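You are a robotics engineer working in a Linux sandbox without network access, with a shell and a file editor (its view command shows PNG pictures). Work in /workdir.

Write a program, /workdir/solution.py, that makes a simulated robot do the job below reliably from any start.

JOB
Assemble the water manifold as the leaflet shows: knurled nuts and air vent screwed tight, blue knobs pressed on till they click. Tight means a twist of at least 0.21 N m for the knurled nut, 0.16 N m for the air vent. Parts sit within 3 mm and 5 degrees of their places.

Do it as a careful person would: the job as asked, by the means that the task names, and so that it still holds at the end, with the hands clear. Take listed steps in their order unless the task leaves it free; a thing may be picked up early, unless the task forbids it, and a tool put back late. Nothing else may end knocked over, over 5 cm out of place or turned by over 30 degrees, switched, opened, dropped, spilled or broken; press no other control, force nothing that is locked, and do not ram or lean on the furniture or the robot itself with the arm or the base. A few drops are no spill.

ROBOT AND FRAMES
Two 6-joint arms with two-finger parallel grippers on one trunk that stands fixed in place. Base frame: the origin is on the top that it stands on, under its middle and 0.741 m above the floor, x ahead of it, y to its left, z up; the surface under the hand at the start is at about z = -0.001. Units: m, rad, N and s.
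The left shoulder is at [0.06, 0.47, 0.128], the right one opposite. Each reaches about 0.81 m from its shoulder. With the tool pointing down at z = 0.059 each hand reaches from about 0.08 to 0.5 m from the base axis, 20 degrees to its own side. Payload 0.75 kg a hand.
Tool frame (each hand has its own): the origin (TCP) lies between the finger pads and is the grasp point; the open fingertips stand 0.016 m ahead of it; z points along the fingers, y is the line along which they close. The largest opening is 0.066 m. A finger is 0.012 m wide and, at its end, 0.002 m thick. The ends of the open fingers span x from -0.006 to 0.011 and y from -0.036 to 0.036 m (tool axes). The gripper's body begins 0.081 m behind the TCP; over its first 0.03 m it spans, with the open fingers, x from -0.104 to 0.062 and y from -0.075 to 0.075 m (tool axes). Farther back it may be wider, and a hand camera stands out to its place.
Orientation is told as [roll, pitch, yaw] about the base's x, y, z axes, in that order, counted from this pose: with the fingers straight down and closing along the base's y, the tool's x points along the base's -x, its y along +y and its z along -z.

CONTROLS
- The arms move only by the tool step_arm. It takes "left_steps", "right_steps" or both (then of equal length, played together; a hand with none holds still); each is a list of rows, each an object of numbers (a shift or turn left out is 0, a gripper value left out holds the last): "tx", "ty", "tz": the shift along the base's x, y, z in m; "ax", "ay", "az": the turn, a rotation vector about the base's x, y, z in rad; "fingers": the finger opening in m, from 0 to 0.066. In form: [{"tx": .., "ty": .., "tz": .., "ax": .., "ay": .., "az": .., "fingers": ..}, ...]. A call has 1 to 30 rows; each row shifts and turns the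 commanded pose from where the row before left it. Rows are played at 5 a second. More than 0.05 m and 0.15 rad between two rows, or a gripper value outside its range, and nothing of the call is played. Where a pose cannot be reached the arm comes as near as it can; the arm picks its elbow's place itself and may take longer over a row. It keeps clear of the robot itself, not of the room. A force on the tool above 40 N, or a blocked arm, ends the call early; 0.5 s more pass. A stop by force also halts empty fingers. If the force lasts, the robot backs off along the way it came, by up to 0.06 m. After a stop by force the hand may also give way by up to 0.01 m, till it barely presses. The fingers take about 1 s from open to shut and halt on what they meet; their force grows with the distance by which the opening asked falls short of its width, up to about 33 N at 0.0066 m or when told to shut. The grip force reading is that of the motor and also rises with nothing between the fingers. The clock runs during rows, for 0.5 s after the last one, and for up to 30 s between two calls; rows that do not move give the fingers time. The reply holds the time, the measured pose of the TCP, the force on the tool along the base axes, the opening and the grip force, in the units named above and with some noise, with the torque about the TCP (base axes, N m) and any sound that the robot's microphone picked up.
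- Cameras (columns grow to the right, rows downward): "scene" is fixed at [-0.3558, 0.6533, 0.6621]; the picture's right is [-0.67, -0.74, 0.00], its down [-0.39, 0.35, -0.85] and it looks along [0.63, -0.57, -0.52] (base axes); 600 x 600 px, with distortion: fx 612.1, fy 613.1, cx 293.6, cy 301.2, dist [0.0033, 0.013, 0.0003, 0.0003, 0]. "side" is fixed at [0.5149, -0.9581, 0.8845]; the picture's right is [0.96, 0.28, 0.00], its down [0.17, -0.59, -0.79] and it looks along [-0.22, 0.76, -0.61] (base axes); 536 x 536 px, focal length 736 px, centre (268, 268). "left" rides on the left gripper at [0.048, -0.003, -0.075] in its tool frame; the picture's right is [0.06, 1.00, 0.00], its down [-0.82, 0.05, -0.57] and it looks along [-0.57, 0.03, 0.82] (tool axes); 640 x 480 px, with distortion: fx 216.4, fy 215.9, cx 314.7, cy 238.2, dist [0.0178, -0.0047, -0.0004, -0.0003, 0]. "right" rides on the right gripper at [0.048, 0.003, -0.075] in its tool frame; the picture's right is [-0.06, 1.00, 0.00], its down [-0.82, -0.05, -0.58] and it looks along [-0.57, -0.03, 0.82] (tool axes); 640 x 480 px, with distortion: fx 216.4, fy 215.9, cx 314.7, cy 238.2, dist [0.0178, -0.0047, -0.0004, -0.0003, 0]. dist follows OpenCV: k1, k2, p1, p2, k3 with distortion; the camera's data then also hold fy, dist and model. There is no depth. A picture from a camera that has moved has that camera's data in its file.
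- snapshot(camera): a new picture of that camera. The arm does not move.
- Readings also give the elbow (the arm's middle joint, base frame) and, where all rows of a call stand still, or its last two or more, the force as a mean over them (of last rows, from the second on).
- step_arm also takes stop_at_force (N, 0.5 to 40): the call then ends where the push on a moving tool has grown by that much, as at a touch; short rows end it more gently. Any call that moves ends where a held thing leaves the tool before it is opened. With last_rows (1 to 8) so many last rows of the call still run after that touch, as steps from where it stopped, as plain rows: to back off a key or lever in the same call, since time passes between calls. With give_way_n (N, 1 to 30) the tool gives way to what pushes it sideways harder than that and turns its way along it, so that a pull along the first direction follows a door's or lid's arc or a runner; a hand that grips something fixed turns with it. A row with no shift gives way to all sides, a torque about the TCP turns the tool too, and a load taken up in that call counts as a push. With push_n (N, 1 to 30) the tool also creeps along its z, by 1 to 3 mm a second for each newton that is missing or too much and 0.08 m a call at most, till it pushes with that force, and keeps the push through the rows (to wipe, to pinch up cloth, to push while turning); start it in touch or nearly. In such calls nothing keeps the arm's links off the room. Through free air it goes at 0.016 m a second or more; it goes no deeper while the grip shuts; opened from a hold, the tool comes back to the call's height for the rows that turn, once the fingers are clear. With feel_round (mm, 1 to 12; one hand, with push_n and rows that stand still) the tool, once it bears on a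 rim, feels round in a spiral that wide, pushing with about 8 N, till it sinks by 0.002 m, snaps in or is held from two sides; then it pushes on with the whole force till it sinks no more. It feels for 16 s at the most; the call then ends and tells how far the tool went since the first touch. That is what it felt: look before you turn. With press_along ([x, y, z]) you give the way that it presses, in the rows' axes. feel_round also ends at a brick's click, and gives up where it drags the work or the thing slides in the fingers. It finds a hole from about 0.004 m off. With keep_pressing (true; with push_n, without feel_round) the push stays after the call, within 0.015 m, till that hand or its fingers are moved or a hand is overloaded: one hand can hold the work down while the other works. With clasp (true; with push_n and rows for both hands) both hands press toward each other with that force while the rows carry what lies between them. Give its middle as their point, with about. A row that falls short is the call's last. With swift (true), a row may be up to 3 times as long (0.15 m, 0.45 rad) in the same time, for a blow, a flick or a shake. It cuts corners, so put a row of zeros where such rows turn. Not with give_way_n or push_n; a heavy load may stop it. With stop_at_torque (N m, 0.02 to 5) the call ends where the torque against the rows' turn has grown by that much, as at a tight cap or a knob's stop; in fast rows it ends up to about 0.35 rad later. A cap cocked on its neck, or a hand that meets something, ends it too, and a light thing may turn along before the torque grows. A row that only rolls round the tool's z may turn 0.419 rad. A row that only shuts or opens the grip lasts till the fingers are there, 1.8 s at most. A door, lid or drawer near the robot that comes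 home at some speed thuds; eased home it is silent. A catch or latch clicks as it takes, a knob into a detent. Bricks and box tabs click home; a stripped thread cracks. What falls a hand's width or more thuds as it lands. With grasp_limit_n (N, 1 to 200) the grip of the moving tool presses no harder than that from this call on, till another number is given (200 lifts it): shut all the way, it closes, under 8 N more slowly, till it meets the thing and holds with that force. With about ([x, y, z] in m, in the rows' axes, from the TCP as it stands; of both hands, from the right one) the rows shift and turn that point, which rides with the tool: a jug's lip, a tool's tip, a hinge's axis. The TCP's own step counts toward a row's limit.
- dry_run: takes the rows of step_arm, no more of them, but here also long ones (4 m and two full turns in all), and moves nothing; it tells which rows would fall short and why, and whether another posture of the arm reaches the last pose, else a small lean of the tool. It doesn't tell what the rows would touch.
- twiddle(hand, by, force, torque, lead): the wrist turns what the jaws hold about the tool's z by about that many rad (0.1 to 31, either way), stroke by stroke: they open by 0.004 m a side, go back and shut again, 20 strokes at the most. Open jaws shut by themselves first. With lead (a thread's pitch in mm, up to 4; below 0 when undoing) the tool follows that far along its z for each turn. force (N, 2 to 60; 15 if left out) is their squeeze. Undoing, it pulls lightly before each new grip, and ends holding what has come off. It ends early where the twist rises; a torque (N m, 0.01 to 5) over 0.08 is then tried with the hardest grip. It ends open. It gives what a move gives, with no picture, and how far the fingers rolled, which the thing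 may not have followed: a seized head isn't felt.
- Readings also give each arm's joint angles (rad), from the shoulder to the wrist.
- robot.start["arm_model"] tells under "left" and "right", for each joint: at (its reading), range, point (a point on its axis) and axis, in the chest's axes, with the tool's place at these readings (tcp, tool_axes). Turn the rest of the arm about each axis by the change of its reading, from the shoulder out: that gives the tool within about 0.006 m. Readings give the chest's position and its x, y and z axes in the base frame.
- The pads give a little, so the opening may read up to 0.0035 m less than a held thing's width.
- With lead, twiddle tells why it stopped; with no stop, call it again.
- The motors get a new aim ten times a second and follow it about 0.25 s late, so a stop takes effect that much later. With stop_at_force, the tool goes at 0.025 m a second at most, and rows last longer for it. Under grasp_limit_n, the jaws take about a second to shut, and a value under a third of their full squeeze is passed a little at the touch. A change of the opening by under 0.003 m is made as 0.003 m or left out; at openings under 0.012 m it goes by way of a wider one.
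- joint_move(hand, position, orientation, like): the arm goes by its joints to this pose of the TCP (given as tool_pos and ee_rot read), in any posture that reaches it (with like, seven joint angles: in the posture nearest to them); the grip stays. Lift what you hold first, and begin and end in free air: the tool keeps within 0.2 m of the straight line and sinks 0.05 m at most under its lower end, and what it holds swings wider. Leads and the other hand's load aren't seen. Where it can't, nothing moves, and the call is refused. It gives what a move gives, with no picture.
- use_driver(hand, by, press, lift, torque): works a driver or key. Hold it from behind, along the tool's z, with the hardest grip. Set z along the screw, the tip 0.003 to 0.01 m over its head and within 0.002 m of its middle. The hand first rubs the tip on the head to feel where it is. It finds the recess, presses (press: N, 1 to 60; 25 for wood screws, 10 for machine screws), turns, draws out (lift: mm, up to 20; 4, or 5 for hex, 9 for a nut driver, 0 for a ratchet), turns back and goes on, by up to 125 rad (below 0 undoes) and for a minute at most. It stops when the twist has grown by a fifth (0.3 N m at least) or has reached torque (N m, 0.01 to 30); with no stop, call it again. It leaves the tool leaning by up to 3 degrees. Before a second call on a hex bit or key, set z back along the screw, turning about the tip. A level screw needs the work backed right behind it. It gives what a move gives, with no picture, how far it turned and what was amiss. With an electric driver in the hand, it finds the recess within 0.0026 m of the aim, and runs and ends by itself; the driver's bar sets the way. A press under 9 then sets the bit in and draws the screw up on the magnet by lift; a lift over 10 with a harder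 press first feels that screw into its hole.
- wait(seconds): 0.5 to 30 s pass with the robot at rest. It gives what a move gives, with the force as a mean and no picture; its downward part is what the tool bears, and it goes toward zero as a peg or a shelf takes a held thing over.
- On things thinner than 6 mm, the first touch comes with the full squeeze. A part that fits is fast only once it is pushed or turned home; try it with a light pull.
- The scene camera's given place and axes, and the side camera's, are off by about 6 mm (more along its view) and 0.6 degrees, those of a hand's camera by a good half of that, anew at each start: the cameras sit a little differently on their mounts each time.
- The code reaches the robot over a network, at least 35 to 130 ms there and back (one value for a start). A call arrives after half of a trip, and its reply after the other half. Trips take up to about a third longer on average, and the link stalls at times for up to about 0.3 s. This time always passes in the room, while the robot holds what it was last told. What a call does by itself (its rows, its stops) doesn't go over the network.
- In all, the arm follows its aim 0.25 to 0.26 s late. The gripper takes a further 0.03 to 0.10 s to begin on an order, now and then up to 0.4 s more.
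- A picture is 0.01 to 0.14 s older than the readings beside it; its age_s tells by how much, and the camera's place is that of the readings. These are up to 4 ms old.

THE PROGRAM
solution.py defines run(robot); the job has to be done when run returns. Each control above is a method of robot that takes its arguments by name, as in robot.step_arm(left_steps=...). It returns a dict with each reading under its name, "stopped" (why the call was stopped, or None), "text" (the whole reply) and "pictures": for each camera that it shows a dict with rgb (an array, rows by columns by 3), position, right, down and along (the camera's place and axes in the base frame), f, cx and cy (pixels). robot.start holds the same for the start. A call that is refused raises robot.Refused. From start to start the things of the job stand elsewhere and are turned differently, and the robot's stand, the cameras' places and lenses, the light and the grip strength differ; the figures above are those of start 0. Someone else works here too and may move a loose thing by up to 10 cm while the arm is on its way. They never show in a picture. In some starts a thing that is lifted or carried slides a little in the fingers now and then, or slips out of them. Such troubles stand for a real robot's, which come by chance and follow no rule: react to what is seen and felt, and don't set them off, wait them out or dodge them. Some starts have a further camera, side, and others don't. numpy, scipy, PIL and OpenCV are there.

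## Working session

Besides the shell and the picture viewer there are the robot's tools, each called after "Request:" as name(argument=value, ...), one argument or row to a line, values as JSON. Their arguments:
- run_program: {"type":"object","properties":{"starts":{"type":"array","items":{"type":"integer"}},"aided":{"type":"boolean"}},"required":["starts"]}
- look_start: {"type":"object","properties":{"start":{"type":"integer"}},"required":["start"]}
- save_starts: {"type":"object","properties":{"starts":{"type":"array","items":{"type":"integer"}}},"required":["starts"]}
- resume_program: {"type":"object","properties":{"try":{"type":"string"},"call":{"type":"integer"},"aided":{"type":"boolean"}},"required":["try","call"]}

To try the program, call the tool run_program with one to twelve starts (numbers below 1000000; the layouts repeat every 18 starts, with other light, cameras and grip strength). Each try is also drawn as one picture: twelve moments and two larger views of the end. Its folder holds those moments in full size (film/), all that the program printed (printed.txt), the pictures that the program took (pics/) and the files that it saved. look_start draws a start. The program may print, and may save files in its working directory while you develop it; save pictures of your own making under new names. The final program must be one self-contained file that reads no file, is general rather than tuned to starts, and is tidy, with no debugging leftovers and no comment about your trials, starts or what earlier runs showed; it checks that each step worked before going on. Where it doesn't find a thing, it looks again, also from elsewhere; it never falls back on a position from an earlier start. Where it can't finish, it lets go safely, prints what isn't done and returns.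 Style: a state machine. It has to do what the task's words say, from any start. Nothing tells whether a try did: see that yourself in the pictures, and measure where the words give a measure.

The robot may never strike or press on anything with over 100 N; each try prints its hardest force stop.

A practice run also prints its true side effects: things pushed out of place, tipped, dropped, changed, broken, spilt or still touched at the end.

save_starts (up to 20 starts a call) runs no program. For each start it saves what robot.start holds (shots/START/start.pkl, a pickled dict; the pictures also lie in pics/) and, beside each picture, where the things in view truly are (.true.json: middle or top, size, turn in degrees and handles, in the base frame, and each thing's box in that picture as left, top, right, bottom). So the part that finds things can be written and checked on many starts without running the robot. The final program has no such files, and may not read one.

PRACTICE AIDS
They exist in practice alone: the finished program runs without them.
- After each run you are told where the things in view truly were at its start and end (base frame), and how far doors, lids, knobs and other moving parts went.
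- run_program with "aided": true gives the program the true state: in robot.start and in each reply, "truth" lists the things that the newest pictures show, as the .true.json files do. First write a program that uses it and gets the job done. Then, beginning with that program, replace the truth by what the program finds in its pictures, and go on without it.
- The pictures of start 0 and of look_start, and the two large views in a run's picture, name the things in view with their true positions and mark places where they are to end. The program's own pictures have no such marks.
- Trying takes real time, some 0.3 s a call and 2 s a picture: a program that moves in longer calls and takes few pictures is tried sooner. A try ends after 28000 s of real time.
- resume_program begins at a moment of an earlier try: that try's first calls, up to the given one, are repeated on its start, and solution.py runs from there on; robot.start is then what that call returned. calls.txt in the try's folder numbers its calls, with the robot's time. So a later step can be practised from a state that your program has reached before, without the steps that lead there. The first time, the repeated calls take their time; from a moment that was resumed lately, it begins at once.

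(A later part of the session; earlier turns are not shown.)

```bash
cd /workdir && cat src/g_job.py
```

```text
from f_plan import *


# ---------------------------------------------------------------- the job

class State(Enum):
    ORIENT = auto()
    SURVEY = auto()
    CHOOSE = auto()
    APPROACH = auto()
    PICK = auto()
    SET_ASIDE = auto()
    PUT_ON = auto()
    PRESS_HOME = auto()
    SCREW = auto()
    CHECK = auto()
    RECOVER = auto()
    RETREAT = auto()
    END = auto()


def hand_pose(x, y, z, yaw=0, lean=0):
    """The tool at a place, turned to the left and leaning its fingers forward by so many degrees."""
    return shifted(spin(EZ, yaw * DEG) @ spin(EY, -lean * DEG) @ frame(TOOL_DOWN), [x, y, z])


class Job:
    """The state machine: each state is a method that does its step, checks it and names the next state."""

    MOST_STEPS, MOST_SETBACKS = 400, 8

    def __init__(self, robot):
        self.link, self.bench = Link(robot), Bench()
        self.arms = [Arm(self.link, side) for side in ("left", "right")]
        self.arm = self.move = self.held = self.seat = None
        self.setbacks, self.fastened = 0, False

    def run(self):
        state = State.ORIENT
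        for step in range(self.MOST_STEPS + 1):
            if step == self.MOST_STEPS or self.setbacks > self.MOST_SETBACKS:
                state = State.RETREAT
            trace(self, state)  # DEV
            try:
                state = getattr(self, state.name.lower())()
            except Trouble as trouble:
                print(f"{state.name.lower()}: {trouble}")
                log("TROUBLE", trouble)  # DEV
                self.setbacks += 1
                state = {State.ORIENT: State.ORIENT, State.RETREAT: State.END}.get(state, State.RECOVER)
            if state is State.END:
                break
        for seat in self.bench.open_seats:
            print(f"Not done: the {seat.kind.name} at {seat.middle[1] / MM:+.0f} mm along the bar.")
        if not self.bench.open_seats:
            print("The manifold is assembled.")

    # ---- helpers

    def relief(self):
        return Relief(self.bench, self.arms)

    @staticmethod
    def parking_pose(arm):
        return inverse(arm.board) @ hand_pose(0.25, 0.42 * arm.sign, 0.25, -30 * arm.sign)

    def use(self, arm):
        """Parks the arm at work, unless it is this one."""
        if self.arm not in (None, arm):
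            self.travel(self.parking_pose(self.arm))
        self.arm = arm

    def travel(self, goal):
        load = [hull_of(solid)[::2] for solid in self.held.solids] if self.held else []
        self.arm.follow(route(self.arm, self.relief(), goal, load))

    def rise(self, by):
        self.arm.glide(shifted(self.arm.pose, by * EZ), 15 * MM)

    def lower_to(self, goal):
        """Comes down on the goal from straight above."""
        above = self.arm.pose[2, 3] - goal[2, 3]
        for height in mm(45, 22, 6):
            if above > height + 3 * MM:
                self.arm.glide(shifted(goal, height * EZ), 12 * MM)
        self.arm.glide(goal)
        self.arm.settle(goal)

    def carried(self):
        return self.held.moved(self.arm.pose)

    def look(self, others=()):
        load = self.carried().solids if self.held else []
        picture = self.arm.look(self.bench.shape, self.bench.loose_solids() + load + list(others))
        if picture.bar is not None:
            self.bench.bar = picture.bar
        note("cam", (self.arm.side, picture.camera, self.arm.mount, self.bench.bar, len(self.bench.fitted)))  # DEV
        return picture

    def look_at_bar(self, others=()):
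        for _ in range(2):
            picture = self.look(others)
            if picture.bar is not None:
                return picture
            keep(picture, "nobar", None, 1)  # DEV
            self.arm.doubt_bar(4 * MM)
        raise Trouble("the bar is not where it was")

    def check_hold(self, picture):
        """Sees how the held part sits between the fingers now."""
        part, score = fit_held(picture, self.carried(), self.arm.pose)
        before = self.held  # DEV
        if score > 0.3:
            self.held = part.moved(inverse(self.arm.pose))
        log("  held %.2f" % score, fmt(self.held.middle), "change", fmt(self.held.middle - before.middle), "%.1f" % (angle_about(EY, before.axis, self.held.axis) / DEG), versus(part))  # DEV
        keep(picture, "held")  # DEV

    def tool_for(self, goal):
        """The tool's pose, near the planned one, that has the held part at the goal."""
        tool = self.move.release
        axis = self.held.moved(tool).axis
        if angle(axis, goal.axis) > 3 * DEG:
            tool = frame(swing(axis, goal.axis)) @ tool
        return shifted(tool, goal.middle - self.held.moved(tool).middle)

    def let_go(self, opening):
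        self.held = None
        self.arm.grip(opening)

    def upright_hold(self, level):
        """The pose in which the hand takes the part on the seat from straight above."""
        part, arm = self.bench.at_level(self.seat, level), self.arm
        if angle(arm.pose[:3, 2], -EZ) < 10 * DEG:
            return frame(frames_along(EZ, -arm.pose[:3, 0]), part.middle) @ tool_on(part.kind, 0)
        return self.best_hold(level)

    def best_hold(self, level):
        return Holds(self.arm, self.relief(), self.bench, self.bench.at_level(self.seat, level), 25 * MM, True).poses[0]

    def plan(self, part):
        seats = [seat for seat in self.bench.open_seats if seat.kind is part.kind]
        return Planner(self.bench, self.arms, part, seats).best_move()

    # ---- states

    def orient(self):
        """Each arm finds its fingers and the board in its camera's pictures."""
        for arm, other in (self.arms[::-1], self.arms):
            other.swing_to(self.parking_pose(other))
            self.arm = arm
            arm.grip(WIDE_OPEN)
            for x, y, lean in ((0.2, 0.07, 0), (0.26, 0.05, 0), (0.17, 0.14, -10), (0.24, 0.16, 10)):
                arm.swing_to(inverse(arm.board) @ hand_pose(x, y * arm.sign, 0.24, 0, lean))
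                if arm.find_board(self.bench.shape):
                    break
            else:
                raise Trouble(f"the {arm.side} hand does not see the manifold")
        return State.SURVEY

    def survey(self):
        """Both hands look over their halves of the bench; after a setback, from other places."""
        pictures, turned = [], (0, -25, 25)[self.setbacks % 3]
        for arm in sorted(self.arms, key=lambda arm: arm is not self.arm):
            self.use(arm)
            arm.grip(WIDE_OPEN)
            arm.doubt_bar(2 * MM)
            nearest, y = max(-0.12, 0.19 - arm.board[0, 3]), (0.13, 0.2)[self.setbacks % 2] * arm.sign
            for x, lean in ((max(nearest, -0.06), 0), (nearest, -22), (0.02, 22)):
                pose = hand_pose(x, y, 0.2, turned, lean)
                if strain(arm, pose[None]) + self.relief().crowding(pose[None], HAND_BODY) < 100:
                    self.travel(pose)
                    pictures.append(self.look())
        self.bench.take_stock(pictures)
        for part in self.bench.loose: log("  found", part.kind.name, fmt(part.middle), round(part.tilt / DEG), versus(part), part.info)  # DEV
        return State.CHOOSE

    def choose(self):
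        """Takes up the leaflet's next step."""
        self.seat = None
        if not self.bench.open_seats:
            return State.RETREAT
        kind = self.bench.open_seats[0].kind
        moves = [self.plan(part) for part in self.bench.loose if part.kind is kind]
        self.move = min(filter(None, moves), key=lambda move: move.rank, default=None)
        if not self.move:
            raise Trouble(f"no {kind.name} is in {'reach' if moves else 'sight'}")
        return State.APPROACH

    def approach(self):
        """Looks at the part from just above the grasp, since it may have been moved."""
        for _ in range(4):
            move = self.move
            log("  move", show(move))  # DEV
            self.use(move.arm)
            self.arm.grip(WIDE_OPEN)
            self.travel(shifted(move.grasp, HOVER * EZ))
            picture = self.look()
            part = self.bench.find_again(picture, move.part)
            keep(picture, "hover", None, 1)  # DEV
            self.move = part and self.plan(part)
            if not self.move:
                raise Trouble(f"the {move.part.kind.name} is not where it was")
            step = gap(move.grasp, self.move.grasp)
            if self.move.arm is move.arm and length(step[:3]) < 10 * MM and length(step[3:]) < 18 * DEG:
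                return State.PICK
        raise Trouble(f"the {part.kind.name} is not seen clearly")

    def pick(self):
        arm, move, kind = self.arm, self.move, self.move.part.kind
        arm.grip(move.opening)
        self.lower_to(move.grasp)
        part = move.part.moved(inverse(arm.pose))
        arm.grip(0)
        log("  width %.1f" % (arm.opening / MM), arm.reading("gripper_force"), fmt(part.middle))  # DEV
        if abs(arm.opening - kind.grip_width) > 3 * MM:
            arm.grip(move.opening)
            raise Trouble(f"the fingers missed the {kind.name}")
        self.bench.loose.remove(move.part)
        self.held = Part(kind, part.middle * [1, 0, 1], unit(part.axis * [1, 0, 1]))
        self.rise(HOVER - 5 * MM)
        return State.PUT_ON if move.seat else State.SET_ASIDE

    def set_aside(self):
        move = self.move
        self.travel(shifted(self.tool_for(move.goal), HOVER * EZ))
        picture = self.look()
        self.check_hold(picture)
        self.bench.review(picture, move.goal.middle, load=self.carried().solids)
        if any(length(part.middle - move.goal.middle) < 42 * MM for part in self.bench.loose):
            raise Trouble("the free spot has been taken")
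        self.lower_to(self.tool_for(move.goal))
        self.let_go(move.release_opening)
        self.bench.loose.append(move.goal)
        self.rise(HOVER - 5 * MM)
        return State.CHOOSE

    def put_on(self):
        """Lines the part up over its port by sight and feels it in."""
        arm, bench, kind = self.arm, self.bench, self.held.kind
        self.seat, self.fastened = self.move.seat, False
        self.travel(self.tool_for(bench.at_level(self.seat, kind.clear_z + 14 * MM)))
        for _ in range(3):
            self.check_hold(self.look_at_bar())
            goal = self.tool_for(bench.at_level(self.seat, kind.clear_z + 6 * MM))
            step = gap(arm.pose, goal)
            arm.glide(goal, 8 * MM)
            if length(step[:2]) < 4 * MM and length(step[3:]) < 4 * DEG:
                break
        arm.settle(goal)
        arm.glide(self.tool_for(bench.at_level(self.seat, kind.entry_z)), 6 * MM)
        straight = angle(arm.pose[:3, 2], -EZ) < 6 * DEG
        force, level = (kind.push, kind.home_z) if straight and not kind.torque else (min(kind.push, 4), kind.loose_z)
        self.link.heard = ""
        arm.press(3, 1.2 + (kind is NUT))
        for _ in range(3):
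            arm.press(force, feel_round=3)
            proud = (self.carried().middle - bench.at_level(self.seat, level).middle)
            log("  proud", fmt(proud), arm.reading("contact_force"))  # DEV
            if proud[2] < 2.5 * MM:
                break
        self.fastened = not kind.torque and straight and (kind is not KNOB or "snap" in self.link.heard)
        self.let_go(kind.grip_width + 12 * MM)
        return State.SCREW if straight and kind.torque else State.CHECK

    def press_home(self):
        arm, kind = self.arm, self.seat.kind
        arm.grip(kind.grip_width + 16 * MM)
        self.lower_to(self.upright_hold(self.level))
        arm.grip(0)
        self.link.heard = ""
        arm.press(kind.push + 2 * min(self.setbacks, 3), feel_round=2)
        self.fastened = True
        arm.grip(kind.grip_width + 12 * MM)
        return State.CHECK

    def screw(self):
        """Runs the part down with a light grip, stroke by stroke, and tightens it with a hard one."""
        arm, kind = self.arm, self.seat.kind
        level, opening = kind.home_z + 2.5 * MM, kind.grip_width + 10 * MM
        arm.grip(opening)
        if arm.pose[2, 3] > self.upright_hold(level)[2, 3] + 8 * MM:
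            self.lower_to(self.upright_hold(level))
        first, last = rolling_range(arm, self.relief())
        turned, snug = 0, False
        for _ in range(14):
            if not snug or last - arm.rolled < 1.5:
                arm.roll(first - arm.rolled)
            arm.settle(self.upright_hold(level), MM, 3)
            arm.grip(0, 200 if snug else 9)
            if abs(arm.opening - kind.grip_width) > 3 * MM:
                break
            start = arm.rolled
            if snug:
                stopped = arm.roll(1.2, 0.04, stop_at_torque=kind.torque)
            else:
                arm.bear_down(3 * MM)
                stopped = arm.roll(last - start, 0.3, stop_at_torque=0.12)
                if not stopped:
                    arm.bear_down(-3 * MM)
            turned += arm.rolled - start
            log("  stroke %.2f of %.1f" % (arm.rolled - start, turned), snug, "w %.1f" % (arm.opening / MM), fmt(arm.pose[:3, 3] - self.upright_hold(level)[:3, 3]), arm.reading("contact_force"), arm.reading("wrist_torque"))  # DEV
            self.fastened, snug = snug and bool(stopped), bool(stopped)
            arm.grip(opening)
            if self.fastened or turned > 34:
                break
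        arm.grip(opening)
        return State.CHECK

    def check(self):
        """Draws back and sees how the part sits on its port."""
        arm, bench, seat, kind = self.arm, self.bench, self.seat, self.seat.kind
        for each in self.arms:
            each.doubt_bar(0.5 * MM)
        self.rise(max(0.118 - carry(arm.pose, TIP * EZ)[2], 5 * MM))
        bench.loose.append(bench.at_level(seat, kind.loose_z))
        try:
            arm.grip(WIDE_OPEN)
            self.travel(self.best_hold(0.121))
            picture = self.look_at_bar()
        finally:
            bench.loose.pop()
        home = bench.at_level(seat, kind.home_z)
        part, score = fit_seated(picture, home, bench.fixed_solids)
        self.level = kind.home_z + (part.middle - home.middle)[2]
        log("  CHECK", kind.name, "%.2f level %.1f" % (score, self.level / MM), self.fastened, versus(part))  # DEV
        keep(picture, "check")  # DEV
        if score < 0.3:
            self.seat = None
            raise Trouble(f"the {kind.name} is not on its port")
        if self.fastened and self.level < kind.home_z + 2.5 * MM:
            bench.fill(seat)
            self.setbacks = 0
            return State.CHOOSE
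        self.setbacks += 1
        return State.SCREW if kind.torque else State.PRESS_HOME

    def recover(self):
        arm = self.arm
        if self.held and abs(arm.opening - self.held.kind.grip_width) < 3 * MM:
            self.rise(20 * MM)
            return State.PUT_ON if self.move.seat else State.SET_ASIDE
        if self.held:
            self.seat = None
        self.let_go(min(max(arm.opening + 10 * MM, 30 * MM), WIDE_OPEN))
        if self.seat:
            return State.CHECK
        if arm.pose[2, 3] < 0.06:
            self.rise(50 * MM)
        return State.SURVEY

    def retreat(self):
        self.use(None)
        return State.END


def run(robot):
    Job(robot).run()
```

```bash
cd /workdir && cat src/e_arm.py
```

```text
from d_parts import *


# ---------------------------------------------------------------- arms

TOOL_DOWN = np.diag([-1.0, 1.0, -1.0])
TIP = 16 * MM
WIDE_OPEN = 66 * MM
JOINTS = [0, 1, 3, 4, 5, 6]
ROW_KEYS = ("tx", "ty", "tz", "ax", "ay", "az")


class Trouble(Exception):
    """A step did not work out."""


class Linkage:
    """Forward and inverse kinematics of one arm in the base frame."""

    def __init__(self, model, chest):
        self.at = np.array(model["at"])[JOINTS]
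        self.limits = np.array(model["range"])[JOINTS]
        self.axes = unit(np.array(model["axis"])[JOINTS])
        self.points = np.array(model["point"])[JOINTS] + chest
        self.tool = frame(Rotation.from_matrix(np.array(model["tool_axes"]).T).as_matrix(), model["tcp"] + chest)
        self.shoulder, self.wrist = self.points[1], carry(inverse(self.tool), self.points[4])
        self.span = length(self.points[2] - self.shoulder) + length(self.points[4] - self.points[2])
        self.roll_sign = np.sign(self.axes[5] @ self.tool[:3, 2])

    def motion(self, changes, first=0):
        """How the links behind some joints move when these turn by the changes."""
        motion = np.eye(4)
        for axis, point, change in zip(self.axes[first:], self.points[first:], changes):
            motion = motion @ frame(origin=point) @ spin(axis, change) @ frame(origin=-point)
        return motion

    def pose(self, q):
        return self.motion((q - self.at).T) @ self.tool

    def rough_solve(self, goal):
        """Joint angles with the elbow up and the wrist unflipped, NaN where the goal is too far."""
        axes = self.axes
        upper, fore = self.points[2] - self.shoulder, self.points[4] - self.points[2]
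        reach = goal[..., :3, :3] @ self.wrist + goal[..., :3, 3] - self.shoulder
        waist = angle_about(axes[0], upper + fore, reach)
        reach = np.einsum("...ji,...j->...i", spin(axes[0], waist)[..., :3, :3], reach)
        cosine = ((reach ** 2).sum(-1) - upper @ upper - fore @ fore) / (2 * length(upper) * length(fore))
        bend = angle_about(axes[2], upper, fore)
        elbow = np.sign(bend) * np.arccos(np.clip(cosine, -1, 1)) - bend
        lift = angle_about(axes[1], upper + spin(axes[2], elbow)[..., :3, :3] @ fore, reach)
        rest = inverse(self.motion([waist, lift, elbow])) @ goal @ inverse(self.tool)
        pointing, bend = rest[..., :3, :3] @ axes[5], angle_about(axes[4], axes[3], axes[5])
        nod = np.sign(bend) * np.arccos(np.clip(pointing @ axes[3], -1, 1)) - bend
        twist = angle_about(axes[3], spin(axes[4], nod)[..., :3, :3] @ axes[5], pointing)
        rest = inverse(self.motion([twist, nod], 3)) @ rest
        roll = angle_about(axes[5], axes[4], rest[..., :3, :3] @ axes[4])
        q = wrap(self.at + np.stack([waist, lift, elbow, twist, nod, roll], -1))
        return np.where((cosine < 0.995)[..., None], q, np.nan)

    def solve(self, goal):
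        q = self.rough_solve(goal)
        return q if np.isnan(q).any() else self.rough_solve(goal @ inverse(self.pose(q)) @ goal)

    def allows(self, q, margin):
        return ((q > self.limits[:, 0] + margin) & (q < self.limits[:, 1] - margin)).all(-1)


class Arm:
    """One arm. Its poses are true poses in the board's frame.

    The hand camera's pictures teach it the joints' zero errors, the camera's seat and the places of the
    board and the bar, and its commands lead the joints by the play that their friction takes up.
    """

    PIVOT = np.array([0, 0, 0.1])

    def __init__(self, link, side):
        start = link.robot.start
        self.link, self.side, self.sign = link, side, 1 if side == "left" else -1
        self.linkage = Linkage(start["arm_model"][side], np.array(start["chest position"]))
        self.aim, self.extra_lead = None, np.zeros((2, 6))
        self.first_mount = inverse(self.linkage.pose(self.q)) @ Picture(start["pictures"][side]).told
        self.first_board = np.eye(4)
        self.errors = np.zeros(21)
        self.doubt = np.diag(np.r_[[0.8 * DEG] * 3, [2.5 * DEG] * 3, [4 * MM] * 3, [0.3 * DEG] * 3,
                                   mm(20, 20, 8), [0.05 * DEG] * 2, 3 * DEG, 1 * MM, 1 * MM, 0.3 * DEG] ** 2)
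        self.random = np.random.default_rng(0)

    def reading(self, name):
        return np.array(self.link.reply[f"{self.side}_{name}"])

    def mount_with(self, errors):
        """The camera in the tool's frame."""
        return self.first_mount @ nudged(np.eye(4), errors[6:12])

    def board_with(self, errors):
        """The board in the base frame."""
        return nudged(self.first_board, errors[12:18])

    @staticmethod
    def bar_with(errors):
        """How the bar has moved from its nominal place on the board."""
        return frame(turn(errors[20] * EZ), [BAR_X + errors[18], errors[19], 0]) @ frame(origin=-BAR_X * EX)

    q = property(lambda self: self.reading("joint angles")[JOINTS])
    opening = property(lambda self: float(self.reading("width")))
    mount = property(lambda self: self.mount_with(self.errors))
    board = property(lambda self: self.board_with(self.errors))
    bar = property(lambda self: self.bar_with(self.errors))
    rolled = property(lambda self: self.q[5] * self.linkage.roll_sign)
    pose = property(lambda self: self.pose_at(self.q))

    def pose_at(self, q):
        return inverse(self.board) @ self.linkage.pose(q + self.errors[:6])

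    def rough_joints(self, goals):
        return self.linkage.rough_solve(self.board @ goals) - self.errors[:6]

    def joints_for(self, goals):
        q = self.linkage.solve(self.board @ goals) - self.errors[:6]
        if not self.linkage.allows(q, 0.01).all():
            raise Trouble(f"the {self.side} arm cannot reach there")
        return q

    # ---- seeing

    def tool_in_camera(self, errors):
        return inverse(self.mount_with(errors))

    def board_in_camera(self, errors):
        return self.tool_in_camera(errors) @ inverse(self.linkage.pose(self.q + errors[:6])) @ self.board_with(errors)

    def bar_in_camera(self, errors):
        return self.board_in_camera(errors) @ self.bar_with(errors)

    def expect(self, seen, noise):
        """What the camera should see, how that follows the errors, and its covariance."""
        guess, base = seen(self.errors), frame(origin=self.PIVOT)
        rates = np.array([gap(base, seen(self.errors + 1e-5 * e) @ inverse(guess) @ base) for e in np.eye(21)]).T * 1e5
        return guess, rates, rates @ self.doubt @ rates.T + noise

    def learn(self, fit, rates, spread):
        gain = self.doubt @ rates.T @ np.linalg.inv(spread)
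        left = np.linalg.inv(np.linalg.inv(spread) + fit.evidence)
        self.errors = self.errors + gain @ fit.step
        self.doubt = self.doubt - gain @ (spread - left) @ gain.T

    def doubt_bar(self, shift):
        self.doubt[18:, 18:] += np.diag([shift, shift, shift / 0.15]) ** 2

    def see_fingers(self, picture):
        """Finds the camera's seat from the fingers' outline."""
        guess, rates, spread = self.expect(self.tool_in_camera, spread_of(0.25 * MM, 0.1 * DEG))
        starts = [guess] + [shifted(guess, sign * 4 * MM * e) for e in np.eye(3) for sign in (-1, 1)]
        fit = max((Fit(picture, finger_shape(self.opening), guess, np.linalg.inv(spread), self.PIVOT, start=start,
                       reaches=(16, 10, 6, 3, 2)) for start in starts), key=lambda f: f.count)
        if fit.score > 0.6:
            self.learn(fit, rates, spread)
        return fit.score > 0.6

    def see(self, picture, shape, seen, others, least=40):
        """Fits the board or the bar to the picture and learns from it; the fit, or None if it is poor."""
        guess, rates, spread = self.expect(seen, spread_of(0.5 * MM, 0.12 * DEG))
        starts = [guess]
        if np.trace(spread[:3, :3]) > (5 * MM) ** 2:
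            if shape is BOARD:
                return None
            starts += [search_bench(picture, guess, 2 * spread, self.PIVOT, self.random) for _ in range(3)]
        fit = max((Fit(picture, shape, guess, np.linalg.inv(spread), self.PIVOT,
                       [(carry(start, a), carry(start, b), r) for a, b, r in others], start, reaches=(7, 4, 2))
                   for start in starts), key=lambda f: f.count)
        picture.fits.append(fit)  # DEV
        log("  see", self.side, "board" if shape is BOARD else "bar", "%.2f n %d" % (fit.score, fit.count), fmt(fit.step))  # DEV
        if fit.score < 0.5 or fit.count < least:
            return None
        self.learn(fit, rates, spread)
        return fit

    def mask_fingers(self, picture):
        picture.free = picture.outside([carry(inverse(self.mount), hull) for hull in finger_hulls(self.opening)], 3)
        picture.fits = []  # DEV

    def find_board(self, bar):
        """Searches a new picture for the fingers, and for the bar on its board anywhere before the robot."""
        picture, before = self.link.picture(self.side), self.first_board
        if self.see_fingers(picture):
            self.mask_fingers(picture)
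            for self.first_board in board_guesses(picture, self.linkage.pose(self.q) @ self.mount):
                if self.see(picture, bar, self.bar_in_camera, (), 150):
                    self.see(picture, BOARD, self.board_in_camera, bar.solids)
                    return True
        self.first_board = before
        return False

    def look(self, bar, others):
        """A picture that knows its pose, and the bar's place if it shows the bar."""
        picture = self.link.picture(self.side)
        self.mask_fingers(picture)
        fit = self.see(picture, bar, self.bar_in_camera, others)
        self.see(picture, BOARD, self.board_in_camera, others + bar.solids)
        picture.camera = self.pose @ self.mount
        picture.bar = fit and picture.camera @ fit.pose
        return picture

    # ---- moving

    def take_aim(self, aim):
        """Sets the commanded joint angles outright."""
        pose = self.linkage.pose(aim)
        self.link.call("joint_move", hand=self.side, position=pose[:3, 3].tolist(), like=np.insert(aim, 2, 0).tolist(),
                       orientation=Rotation.from_matrix(pose[:3, :3] @ TOOL_DOWN).as_euler("xyz").tolist())
        self.aim = aim

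    def command(self, aims, pace=0.149, **options):
        """Plays commanded joint angles; tells why they were cut short, or None."""
        if self.aim is None:
            self.take_aim(self.q)
        poses, rows = self.linkage.pose(np.vstack([self.aim, aims])), []
        for step in map(gap, poses, poses[1:]):
            pieces = int(max(length(step[:3]) / 0.049, length(step[3:]) / pace)) + 1
            rows += [dict(zip(ROW_KEYS, (step / pieces).tolist()))] * pieces
        for first in range(0, len(rows), 30):
            reply = self.link.call("step_arm", **{self.side + "_steps": rows[first:first + 30]}, **options)
            if reply["stopped"] or "out of reach" in reply["text"]:
                self.aim = self.q if reply["stopped"] else None
                return reply["stopped"] or "out of reach"
        self.aim = self.q if "push_n" in options else aims[-1]
        return None

    def leads(self, q):
        """How far each joint's command has to lead for the joint to turn down, and to turn up."""
        stretch = length((carry(self.linkage.pose(q), self.linkage.wrist) - self.linkage.shoulder)[:2])
        usual = [[-2.3, -4 - 80 * stretch, -13, -1.5, -3, -2], [2.3, 6.5 - 22 * stretch, 1, 1.5, 3, 2]]
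        return np.array(usual) * 1e-3 + self.extra_lead

    def follow(self, path):
        """Moves the joints through a list of angles."""
        start = previous = self.q
        lead, last_way, aims = np.zeros(6) if self.aim is None else self.aim - start, np.zeros(6), []
        for q in path:
            way = np.sign(q - previous) * (abs(q - previous) > 1e-3)
            lead = np.select([way < 0, way > 0], self.leads(q), lead)
            previous, last_way = np.where(way, q, previous), np.where(way, way, last_way)
            aims.append(q + lead)
        stopped = self.command(aims + aims[-1:])
        if stopped:
            raise Trouble(f"the {self.side} arm did not get through ({stopped})")
        note("move", (self.side, start, path[-1], self.q, self.aim, last_way, len(path)))  # DEV
        if abs(path[-1] - start).max() < 0.12:
            learnt = 0.4 * np.clip(path[-1] - self.q, -5e-3, 5e-3) * [last_way < 0, last_way > 0]
            self.extra_lead = np.clip(self.extra_lead + learnt, -0.012, 0.012)

    def swing_to(self, goal):
        change = self.joints_for(goal) - self.q
        self.follow(self.q + np.outer(eased(abs(change).max() / 0.11), change))

    def glide(self, goal, pace=25 * MM):
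        """Moves the tool straight to the goal, easing in and out."""
        start = self.pose
        step = gap(start, goal)
        count = max(length(step[:3]) / pace, length(step[3:]) / 0.14)
        self.follow(self.joints_for(np.array([nudged(start, step * t) for t in eased(count)])))

    def settle(self, goal, side=0.8 * MM, tries=4):
        """Corrects till the fingertips are that near the goal's; the wrist alone takes up small errors."""
        tip = frame(origin=TIP * EZ)
        for _ in range(tries):
            error = gap(self.pose @ tip, goal @ tip)
            log("    settle", fmt(error))  # DEV
            if not -1.5 * MM < error[2] < 2.5 * MM or length(error[3:]) > 1.3 * DEG or length(error[:2]) > 3 * MM:
                self.glide(goal)
            elif length(error[:2]) > side:
                weights = np.array([1, 1, 0.3, 0.02, 0.02, 0.02])
                rates = np.array([gap(self.pose @ tip, self.pose_at(self.q + 1e-4 * e) @ tip) for e in np.eye(6)[3:]])
                change = np.linalg.lstsq((rates * weights).T * 1e4, error * weights, rcond=None)[0]
                self.follow([self.q + np.r_[0, 0, 0, change]])
            else:
                return True
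        return False

    def press(self, force, seconds=1.2, **options):
        """Presses straight down."""
        rows = {self.side + "_steps": [{"tz": 0.0}] * round(5 * seconds)}
        self.link.call("step_arm", **rows, push_n=force, press_along=[0, 0, -1], **options)
        self.aim = self.q

    def bear_down(self, by):
        """Lowers the command alone, which loads what the hand holds."""
        self.command([self.linkage.solve(shifted(self.linkage.pose(self.aim), -by * EZ))])

    def roll(self, by, pace=0.4, **options):
        """Turns the last joint, clockwise as the hand sees it; tells why it stopped early, or None."""
        count = int(abs(by) / pace) + 1
        turns = np.arange(1, count + 1) / count * by * self.linkage.roll_sign
        return self.command(self.aim + np.outer(turns, np.eye(6)[5]), 0.415, **options)

    def grip(self, opening, force=200):
        if abs(opening - self.opening) > MM:
            self.link.call("step_arm", **{self.side + "_steps": [{"fingers": float(opening)}]}, grasp_limit_n=force)


def eased(count):
    """Fractions of a way, gentle at both ends and nowhere farther apart than one in count."""
    t = np.linspace(0, 1, int(1.5 * count) + 2)[1:]
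    return t * t * (3 - 2 * t)


class Link:
    """The way to the robot; keeps its latest readings and the sounds that it heard."""

    def __init__(self, robot):
        self.robot, self.reply, self.heard = robot, robot.start, ""

    def call(self, name, **arguments):
        try:
            self.reply = getattr(self.robot, name)(**arguments)
        except self.robot.Refused as refusal:
            raise Trouble(f"{name} was refused: {refusal}") from refusal
        self.heard += str(self.reply.get("heard") or "")
        return self.reply

    def picture(self, camera):
        return Picture(self.robot.snapshot(camera=camera)["pictures"][camera])
```

```bash
cd /workdir && cat src/f_plan.py
```

```text
from e_arm import *


# ---------------------------------------------------------------- planning

HOVER = 60 * MM
CELL = 2.5 * MM
CELLS = np.stack(np.meshgrid(np.arange(-0.55, 0.4, CELL), np.arange(-0.7, 0.7, CELL), 0, indexing="ij"), -1)[:, :, 0]
PITCHES = wrap(np.arange(48) * 7.5 * DEG)
AZIMUTHS = np.arange(24) * 15 * DEG


def box_points(low, high):
    axes = [np.linspace(a, b, int((b - a) / 25) + 2) * MM for a, b in zip(low, high)]
    return np.stack(np.meshgrid(*axes), -1).reshape(-1, 3)


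HAND_BODY = np.vstack([box_points((-35, -75, -130), (64, 75, -81)), box_points((30, -25, -100), (70, 25, -60)),
                       box_points((-115, -30, -140), (-30, 30, -85)), box_points((-35, -35, -240), (35, 35, -150))])


def finger_points(opening):
    edges = [((8.7, 0, 16.3), (10, 7, -43)), ((-1.4, 0, 16.4), (-26, 7, -50)), ((8.5, 2.5, 16), (15.5, 20, -21)),
             ((15.5, 20, -21), (27, 40, -50)), ((-1.4, 2.5, 16), (-18, 30, -60)), ((3.5, 2.5, 16), (0, 32, -50))]
    points = np.vstack([mm(*a) + np.outer(np.linspace(0, 1, 10) ** 1.5, mm(*b) - mm(*a)) for a, b in edges])
    return np.vstack([(points + EY * opening / 2) * [1, side, 1] for side in (-1, 1)])


class Relief:
    """How high things stand over each spot of the board's frame."""

    def __init__(self, bench, arms, skip=None):
        x, y, _ = np.moveaxis(CELLS, -1, 0)
        ahead, aside, _ = np.moveaxis(sum(carry(arm.board, CELLS) for arm in arms) / len(arms), -1, 0)
        post, shoulder = np.hypot(ahead, aside), abs(arms[0].linkage.shoulder)
        mount = np.hypot(np.maximum(ahead - shoulder[0], 0), abs(aside) - shoulder[1])
        robot = [(post < 0.057, 0.06), (post < 0.034, 1), (mount < 0.085, 0.2),
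                 ((ahead < shoulder[0] + 0.11) & (abs(aside) > shoulder[1] - 0.11), 0.015)]
        room = [(y > -0.04, np.minimum(TABLE_Z + 1.6 * (x - 0.178), 0.27)), (x > 0.24, 0.06),
                ((x > 0.1) & (y < -0.33), 0.045)]
        self.heights = np.max([ground(CELLS)] + [np.where(at, z, -1) for at, z in robot + room], 0).astype(np.float32)
        rings = [(holder, holder + 5 * MM * EZ, 11 * MM) for holder in HOLDERS]
        for solid in bench.fixed_solids + bench.loose_solids(skip) + rings:
            hull, footprint = hull_of(solid), np.zeros(x.shape, np.uint8)
            cv2.fillConvexPoly(footprint, cv2.convexHull(np.stack(self.cells(hull)[::-1], -1)), 1)
            np.maximum(self.heights, hull[:, 2].max() + 2 * MM, out=self.heights, where=footprint > 0)
        self.grown = {}

    @staticmethod
    def cells(points):
        cells = np.clip((points - CELLS[0, 0])[..., :2] / CELL + 0.5, 0, np.array(CELLS.shape[:2]) - 1).astype(np.int32)
        return cells[..., 0], cells[..., 1]

    def headroom(self, poses, points, margins):
        """For each margin and pose: the least height of the tool's points over what lies within the margin."""
        points = points @ poses[:, :3, :3].transpose(0, 2, 1) + poses[:, None, :3, 3]
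        cells = self.cells(points)
        for margin in set(margins) - set(self.grown):
            span = np.arange(-round(margin / CELL), round(margin / CELL) + 1) * CELL
            self.grown[margin] = cv2.dilate(self.heights, np.uint8(np.hypot(span, span[:, None]) < margin + CELL / 3))
        return np.array([(points[..., 2] - self.grown[margin][cells]).min(1) for margin in margins])

    def crowding(self, poses, points):
        """A cost for bulky or moving points that come near something; 100 and more is too near."""
        return np.array([100, 3, 1]) @ (self.headroom(poses, points, mm(10, 20, 32.5)) < mm(8, 16, 28)[:, None])

    def finger_crowding(self, poses, opening):
        return np.array([100, 3, 1.5, 0.5]) @ (self.headroom(poses, finger_points(opening), mm(2.5, 5, 7.5, 12.5)) < 0)

    def free_spots(self, arms, near, count=4):
        """Flat, open spots that the arms reach, the best first."""
        flat = (self.heights < ground(CELLS) + MM) & (abs(beyond_board(CELLS)) > CELL) & (beyond_board(CELLS) < 0.12)
        room = cv2.distanceTransform(np.uint8(flat & (CELLS[..., 0] < BOARD_HALF[0])), cv2.DIST_L2, 5) * CELL
        cost = 6 * ramp(-room, -0.06, -0.025) + 100 * (room < 0.025) + 2 * np.linalg.norm(CELLS - near, axis=2)
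        for arm in arms:
            reach = np.linalg.norm((carry(arm.board, CELLS) - arm.linkage.shoulder)[..., :2], axis=2)
            cost += 60 * np.maximum(abs(reach - 0.42) - 0.1, 0) + 100 * (reach > 0.565)
        for _ in range(count):
            spot = CELLS[np.unravel_index(cost.argmin(), cost.shape)]
            cost += 1000 * (np.linalg.norm(CELLS - spot, axis=2) < 0.04)
            yield spot


def strain(arm, poses):
    """A cost for awkward postures; 100 and more is out of reach."""
    q = arm.rough_joints(poses)
    wrists = (arm.board @ poses)[:, :3] @ np.r_[arm.linkage.wrist, 1]
    stretch = np.linalg.norm(wrists - arm.linkage.shoulder, axis=1) / arm.linkage.span
    possible = arm.linkage.allows(q, 0.12) & (q[:, 4] > 0.35) & (abs(q[:, 3]) < 2) & (stretch < 0.978)
    possible &= (wrists[:, 0] > 0.1) | (arm.sign * wrists[:, 1] > 0.05)
    return np.where(possible, 0.15 * abs(q[:, 5]) + 0.4 * abs(q[:, 3]) + stretch + 2 * ramp(stretch, 0.93, 0.98), 100)


def tool_on(kind, pitch):
    """The tool's pose in the frame of a part that it pinches at that angle to its axis."""
    pinch = mm(0 if kind.torque and abs(pitch) < DEG else 2.5, 0, 12)
    return frame(origin=kind.grip_height * EZ) @ spin(EY, pitch) @ frame(TOOL_DOWN, -TOOL_DOWN @ pinch)


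class Holds:
    """For each of the PITCHES, the best way for an arm to hold a part where it is: cost, pose and opening."""

    def __init__(self, arm, relief, bench, part, rise=HOVER, seated=False):
        kind = part.kind
        poses = frame(frames_along(part.axis, EZ + 0.01 * EX), part.middle) @ spin(EZ, AZIMUTHS)[:, None]
        poses = (poses @ np.array([tool_on(kind, pitch) for pitch in PITCHES])).reshape(-1, 4, 4)
        lean = np.arccos(np.clip(-poses[:, 2, 2], -1, 1))
        costs = 100.0 * ((lean > 80 * DEG) | (abs(poses[:, 2, 1]) > 0.27)) + 2.4 * lean ** 2 + 8 * abs(poses[:, 2, 1])
        some = costs < 100
        costs[some] += np.maximum(strain(arm, poses[some]), strain(arm, shifted(poses[some], rise * EZ)))
        some, openings = costs < 100, np.zeros(len(poses))
        if some.any():
            choices = np.maximum(kind.grip_width + mm(18, 10), 2 * kind.radius + 3 * MM)
            lacking = MM - relief.headroom(poses[some], finger_points(choices[1]), [2.5 * MM])[0]
            tools = poses[some] = shifted(poses[some], np.outer(np.clip(lacking, 0, 3 * MM), EZ))
            tightness = np.array([relief.finger_crowding(tools, opening) for opening in choices]) + [[0], [1]]
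            openings[some] = choices[tightness.argmin(0)]
            eyes = tools[:, :3] @ arm.mount[:, 3] + rise * EZ
            costs[some] += tightness.min(0) + relief.crowding(tools, HAND_BODY)
            if seated:
                bearing = unit((eyes - part.middle)[:, :2])
                costs[some] += abs(bearing[:, 1]) + 0.3 * bearing[:, 0] + 3 * (eyes[:, 2] < 0.14)
            else:
                top = part.middle + kind.height / 2 * part.axis
                costs[some] += 4 * hidden(eyes, part.middle, bench.fixed_solids, 3 * MM)
                costs[some] += hidden(2 * top - eyes, top, bench.fixed_solids, 5 * MM)
                costs[some] += relief.finger_crowding(shifted(tools, (rise - 10 * MM) * EZ), WIDE_OPEN)
        best = costs.reshape(len(AZIMUTHS), -1).argmin(0) * len(PITCHES) + np.arange(len(PITCHES))
        self.part, self.costs, self.poses, self.openings = part, costs[best], poses[best], openings[best]


class Move:
    """The best way to take a part by one set of holds and to leave it by another, on a seat or aside."""

    def __init__(self, arm, taking, leaving, seat=None):
        askew = abs(PITCHES) > DEG
        costs = taking.costs + leaving.costs + 2.5 * askew
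        if seat and not (seat.kind.tall and taking.part.tilt > 45 * DEG):
            costs = costs + 100 * askew
        k = costs.argmin()
        self.arm, self.seat, self.cost, self.pitch = arm, seat, costs[k], PITCHES[k]
        self.part, self.grasp, self.opening = taking.part, taking.poses[k], taking.openings[k]
        self.goal, self.release, self.release_opening = leaving.part, leaving.poses[k], leaving.openings[k]


def cheapest(moves):
    return min((move for move in moves if move and move.cost < 100), key=lambda move: move.cost, default=None)


class Planner:
    """Works out how one loose part gets to one of the seats."""

    def __init__(self, bench, arms, part, seats):
        self.bench, self.arms, self.part = bench, arms, part
        self.relief = Relief(bench, arms, skip=part)
        kind = part.kind
        rise = kind.clear_z + 12 * MM - kind.loose_z
        self.seatings = [(arm, seat, Holds(arm, self.relief, bench, bench.at_level(seat, kind.loose_z), rise, True))
                         for arm in arms for seat in seats]
        self.seatings = [seating for seating in self.seatings if seating[2].costs[0] < 100]

    def holds(self, part):
        return {arm: Holds(arm, self.relief, self.bench, part) for arm in self.arms}

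    def straight(self, holds):
        return cheapest(Move(arm, holds[arm], leaving, seat) for arm, seat, leaving in self.seatings)

    def aside(self, holds):
        """The best move to a free spot from which the part gets on more easily."""
        kind, moves = self.part.kind, []
        takers = [arm for arm in holds if holds[arm].costs.min() < 100]
        fitter = min(self.seatings, key=lambda seating: seating[2].costs[0], default=self.arms)[0]
        arms = [fitter] if fitter in takers else self.arms
        lying = kind.tall and self.part.tilt > 45 * DEG
        for tilt in kind.stances[1:] if lying else (0,) if self.part.tilt < 45 * DEG else (15, 97.5):
            for spot in self.relief.free_spots(arms, self.part.middle):
                for axis in tilted_axes(tilt * DEG, 8):
                    there = self.holds(Part(kind, kind.rest(spot[None], axis[None])[0], axis))
                    move, onward = cheapest(Move(arm, holds[arm], there[arm]) for arm in takers), self.straight(there)
                    if move:
                        move.cost += 2 + min(onward.cost if onward else 40, 40)
                        moves.append(move)
            if cheapest(moves):
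                break
        return cheapest(moves)

    def best_move(self):
        """Its rank puts awkward parts first, while the ports around are still bare."""
        holds = self.holds(self.part)
        move = self.straight(holds)
        if not move or move.cost > 12:
            move = cheapest([move, self.aside(holds)])
        if move:
            awkward = all(hold.costs[0] >= 100 for hold in holds.values())
            move.rank = (not awkward, awkward and move.seat is not None, move.cost)
        return move


def route(arm, relief, goal, load):
    """Joint angles along a clear way to the goal; load holds points of what the tool carries."""
    start, end = arm.q, arm.joints_for(goal)
    hub = arm.linkage.solve(frame(TOOL_DOWN, [0.23, arm.sign * 0.2, 0.16]))
    points, best = np.vstack([HAND_BODY, finger_points(arm.opening), *load]), (np.inf, None)
    for lift in (0, 0.06, 0.12, 0.2, 0.3, 0.45):
        for place in (None, start, end, hub):
            wrist_turn = [] if place is None else [np.r_[place[:3], start[3:]], np.r_[place[:3], end[3:]]]
            stops = [start] + [q - lift * np.eye(6)[1] for q in [start] + wrist_turn + [end]] + [end]
            path = np.vstack([a + np.outer(eased(length((b - a) / [0.08, 0.08, 0.1, 0.14, 0.14, 0.14])), b - a)
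                              for a, b in zip(stops, stops[1:]) if length(b - a) > 0] + [end])
            cost = len(path) + 3 * relief.crowding(arm.pose_at(path), points).sum()
            best = min(best, (cost, path), key=lambda pair: pair[0])
    log("  route", len(best[1]), "crowd", (best[0] - len(best[1])) // 3)  # DEV
    return best[1]


def rolling_range(arm, relief):
    """How far the hand can roll either way where it stands, as the first and the last reading."""
    rolls = np.linspace(-2.8, 2.8, 57)
    poses = arm.pose @ spin(EZ, rolls - arm.rolled)
    blocked = rolls[relief.crowding(poses, HAND_BODY) >= 100]
    return (max(blocked[blocked < arm.rolled] + 0.2, default=rolls[0]),
            min(blocked[blocked > arm.rolled] - 0.2, default=rolls[-1]))
```

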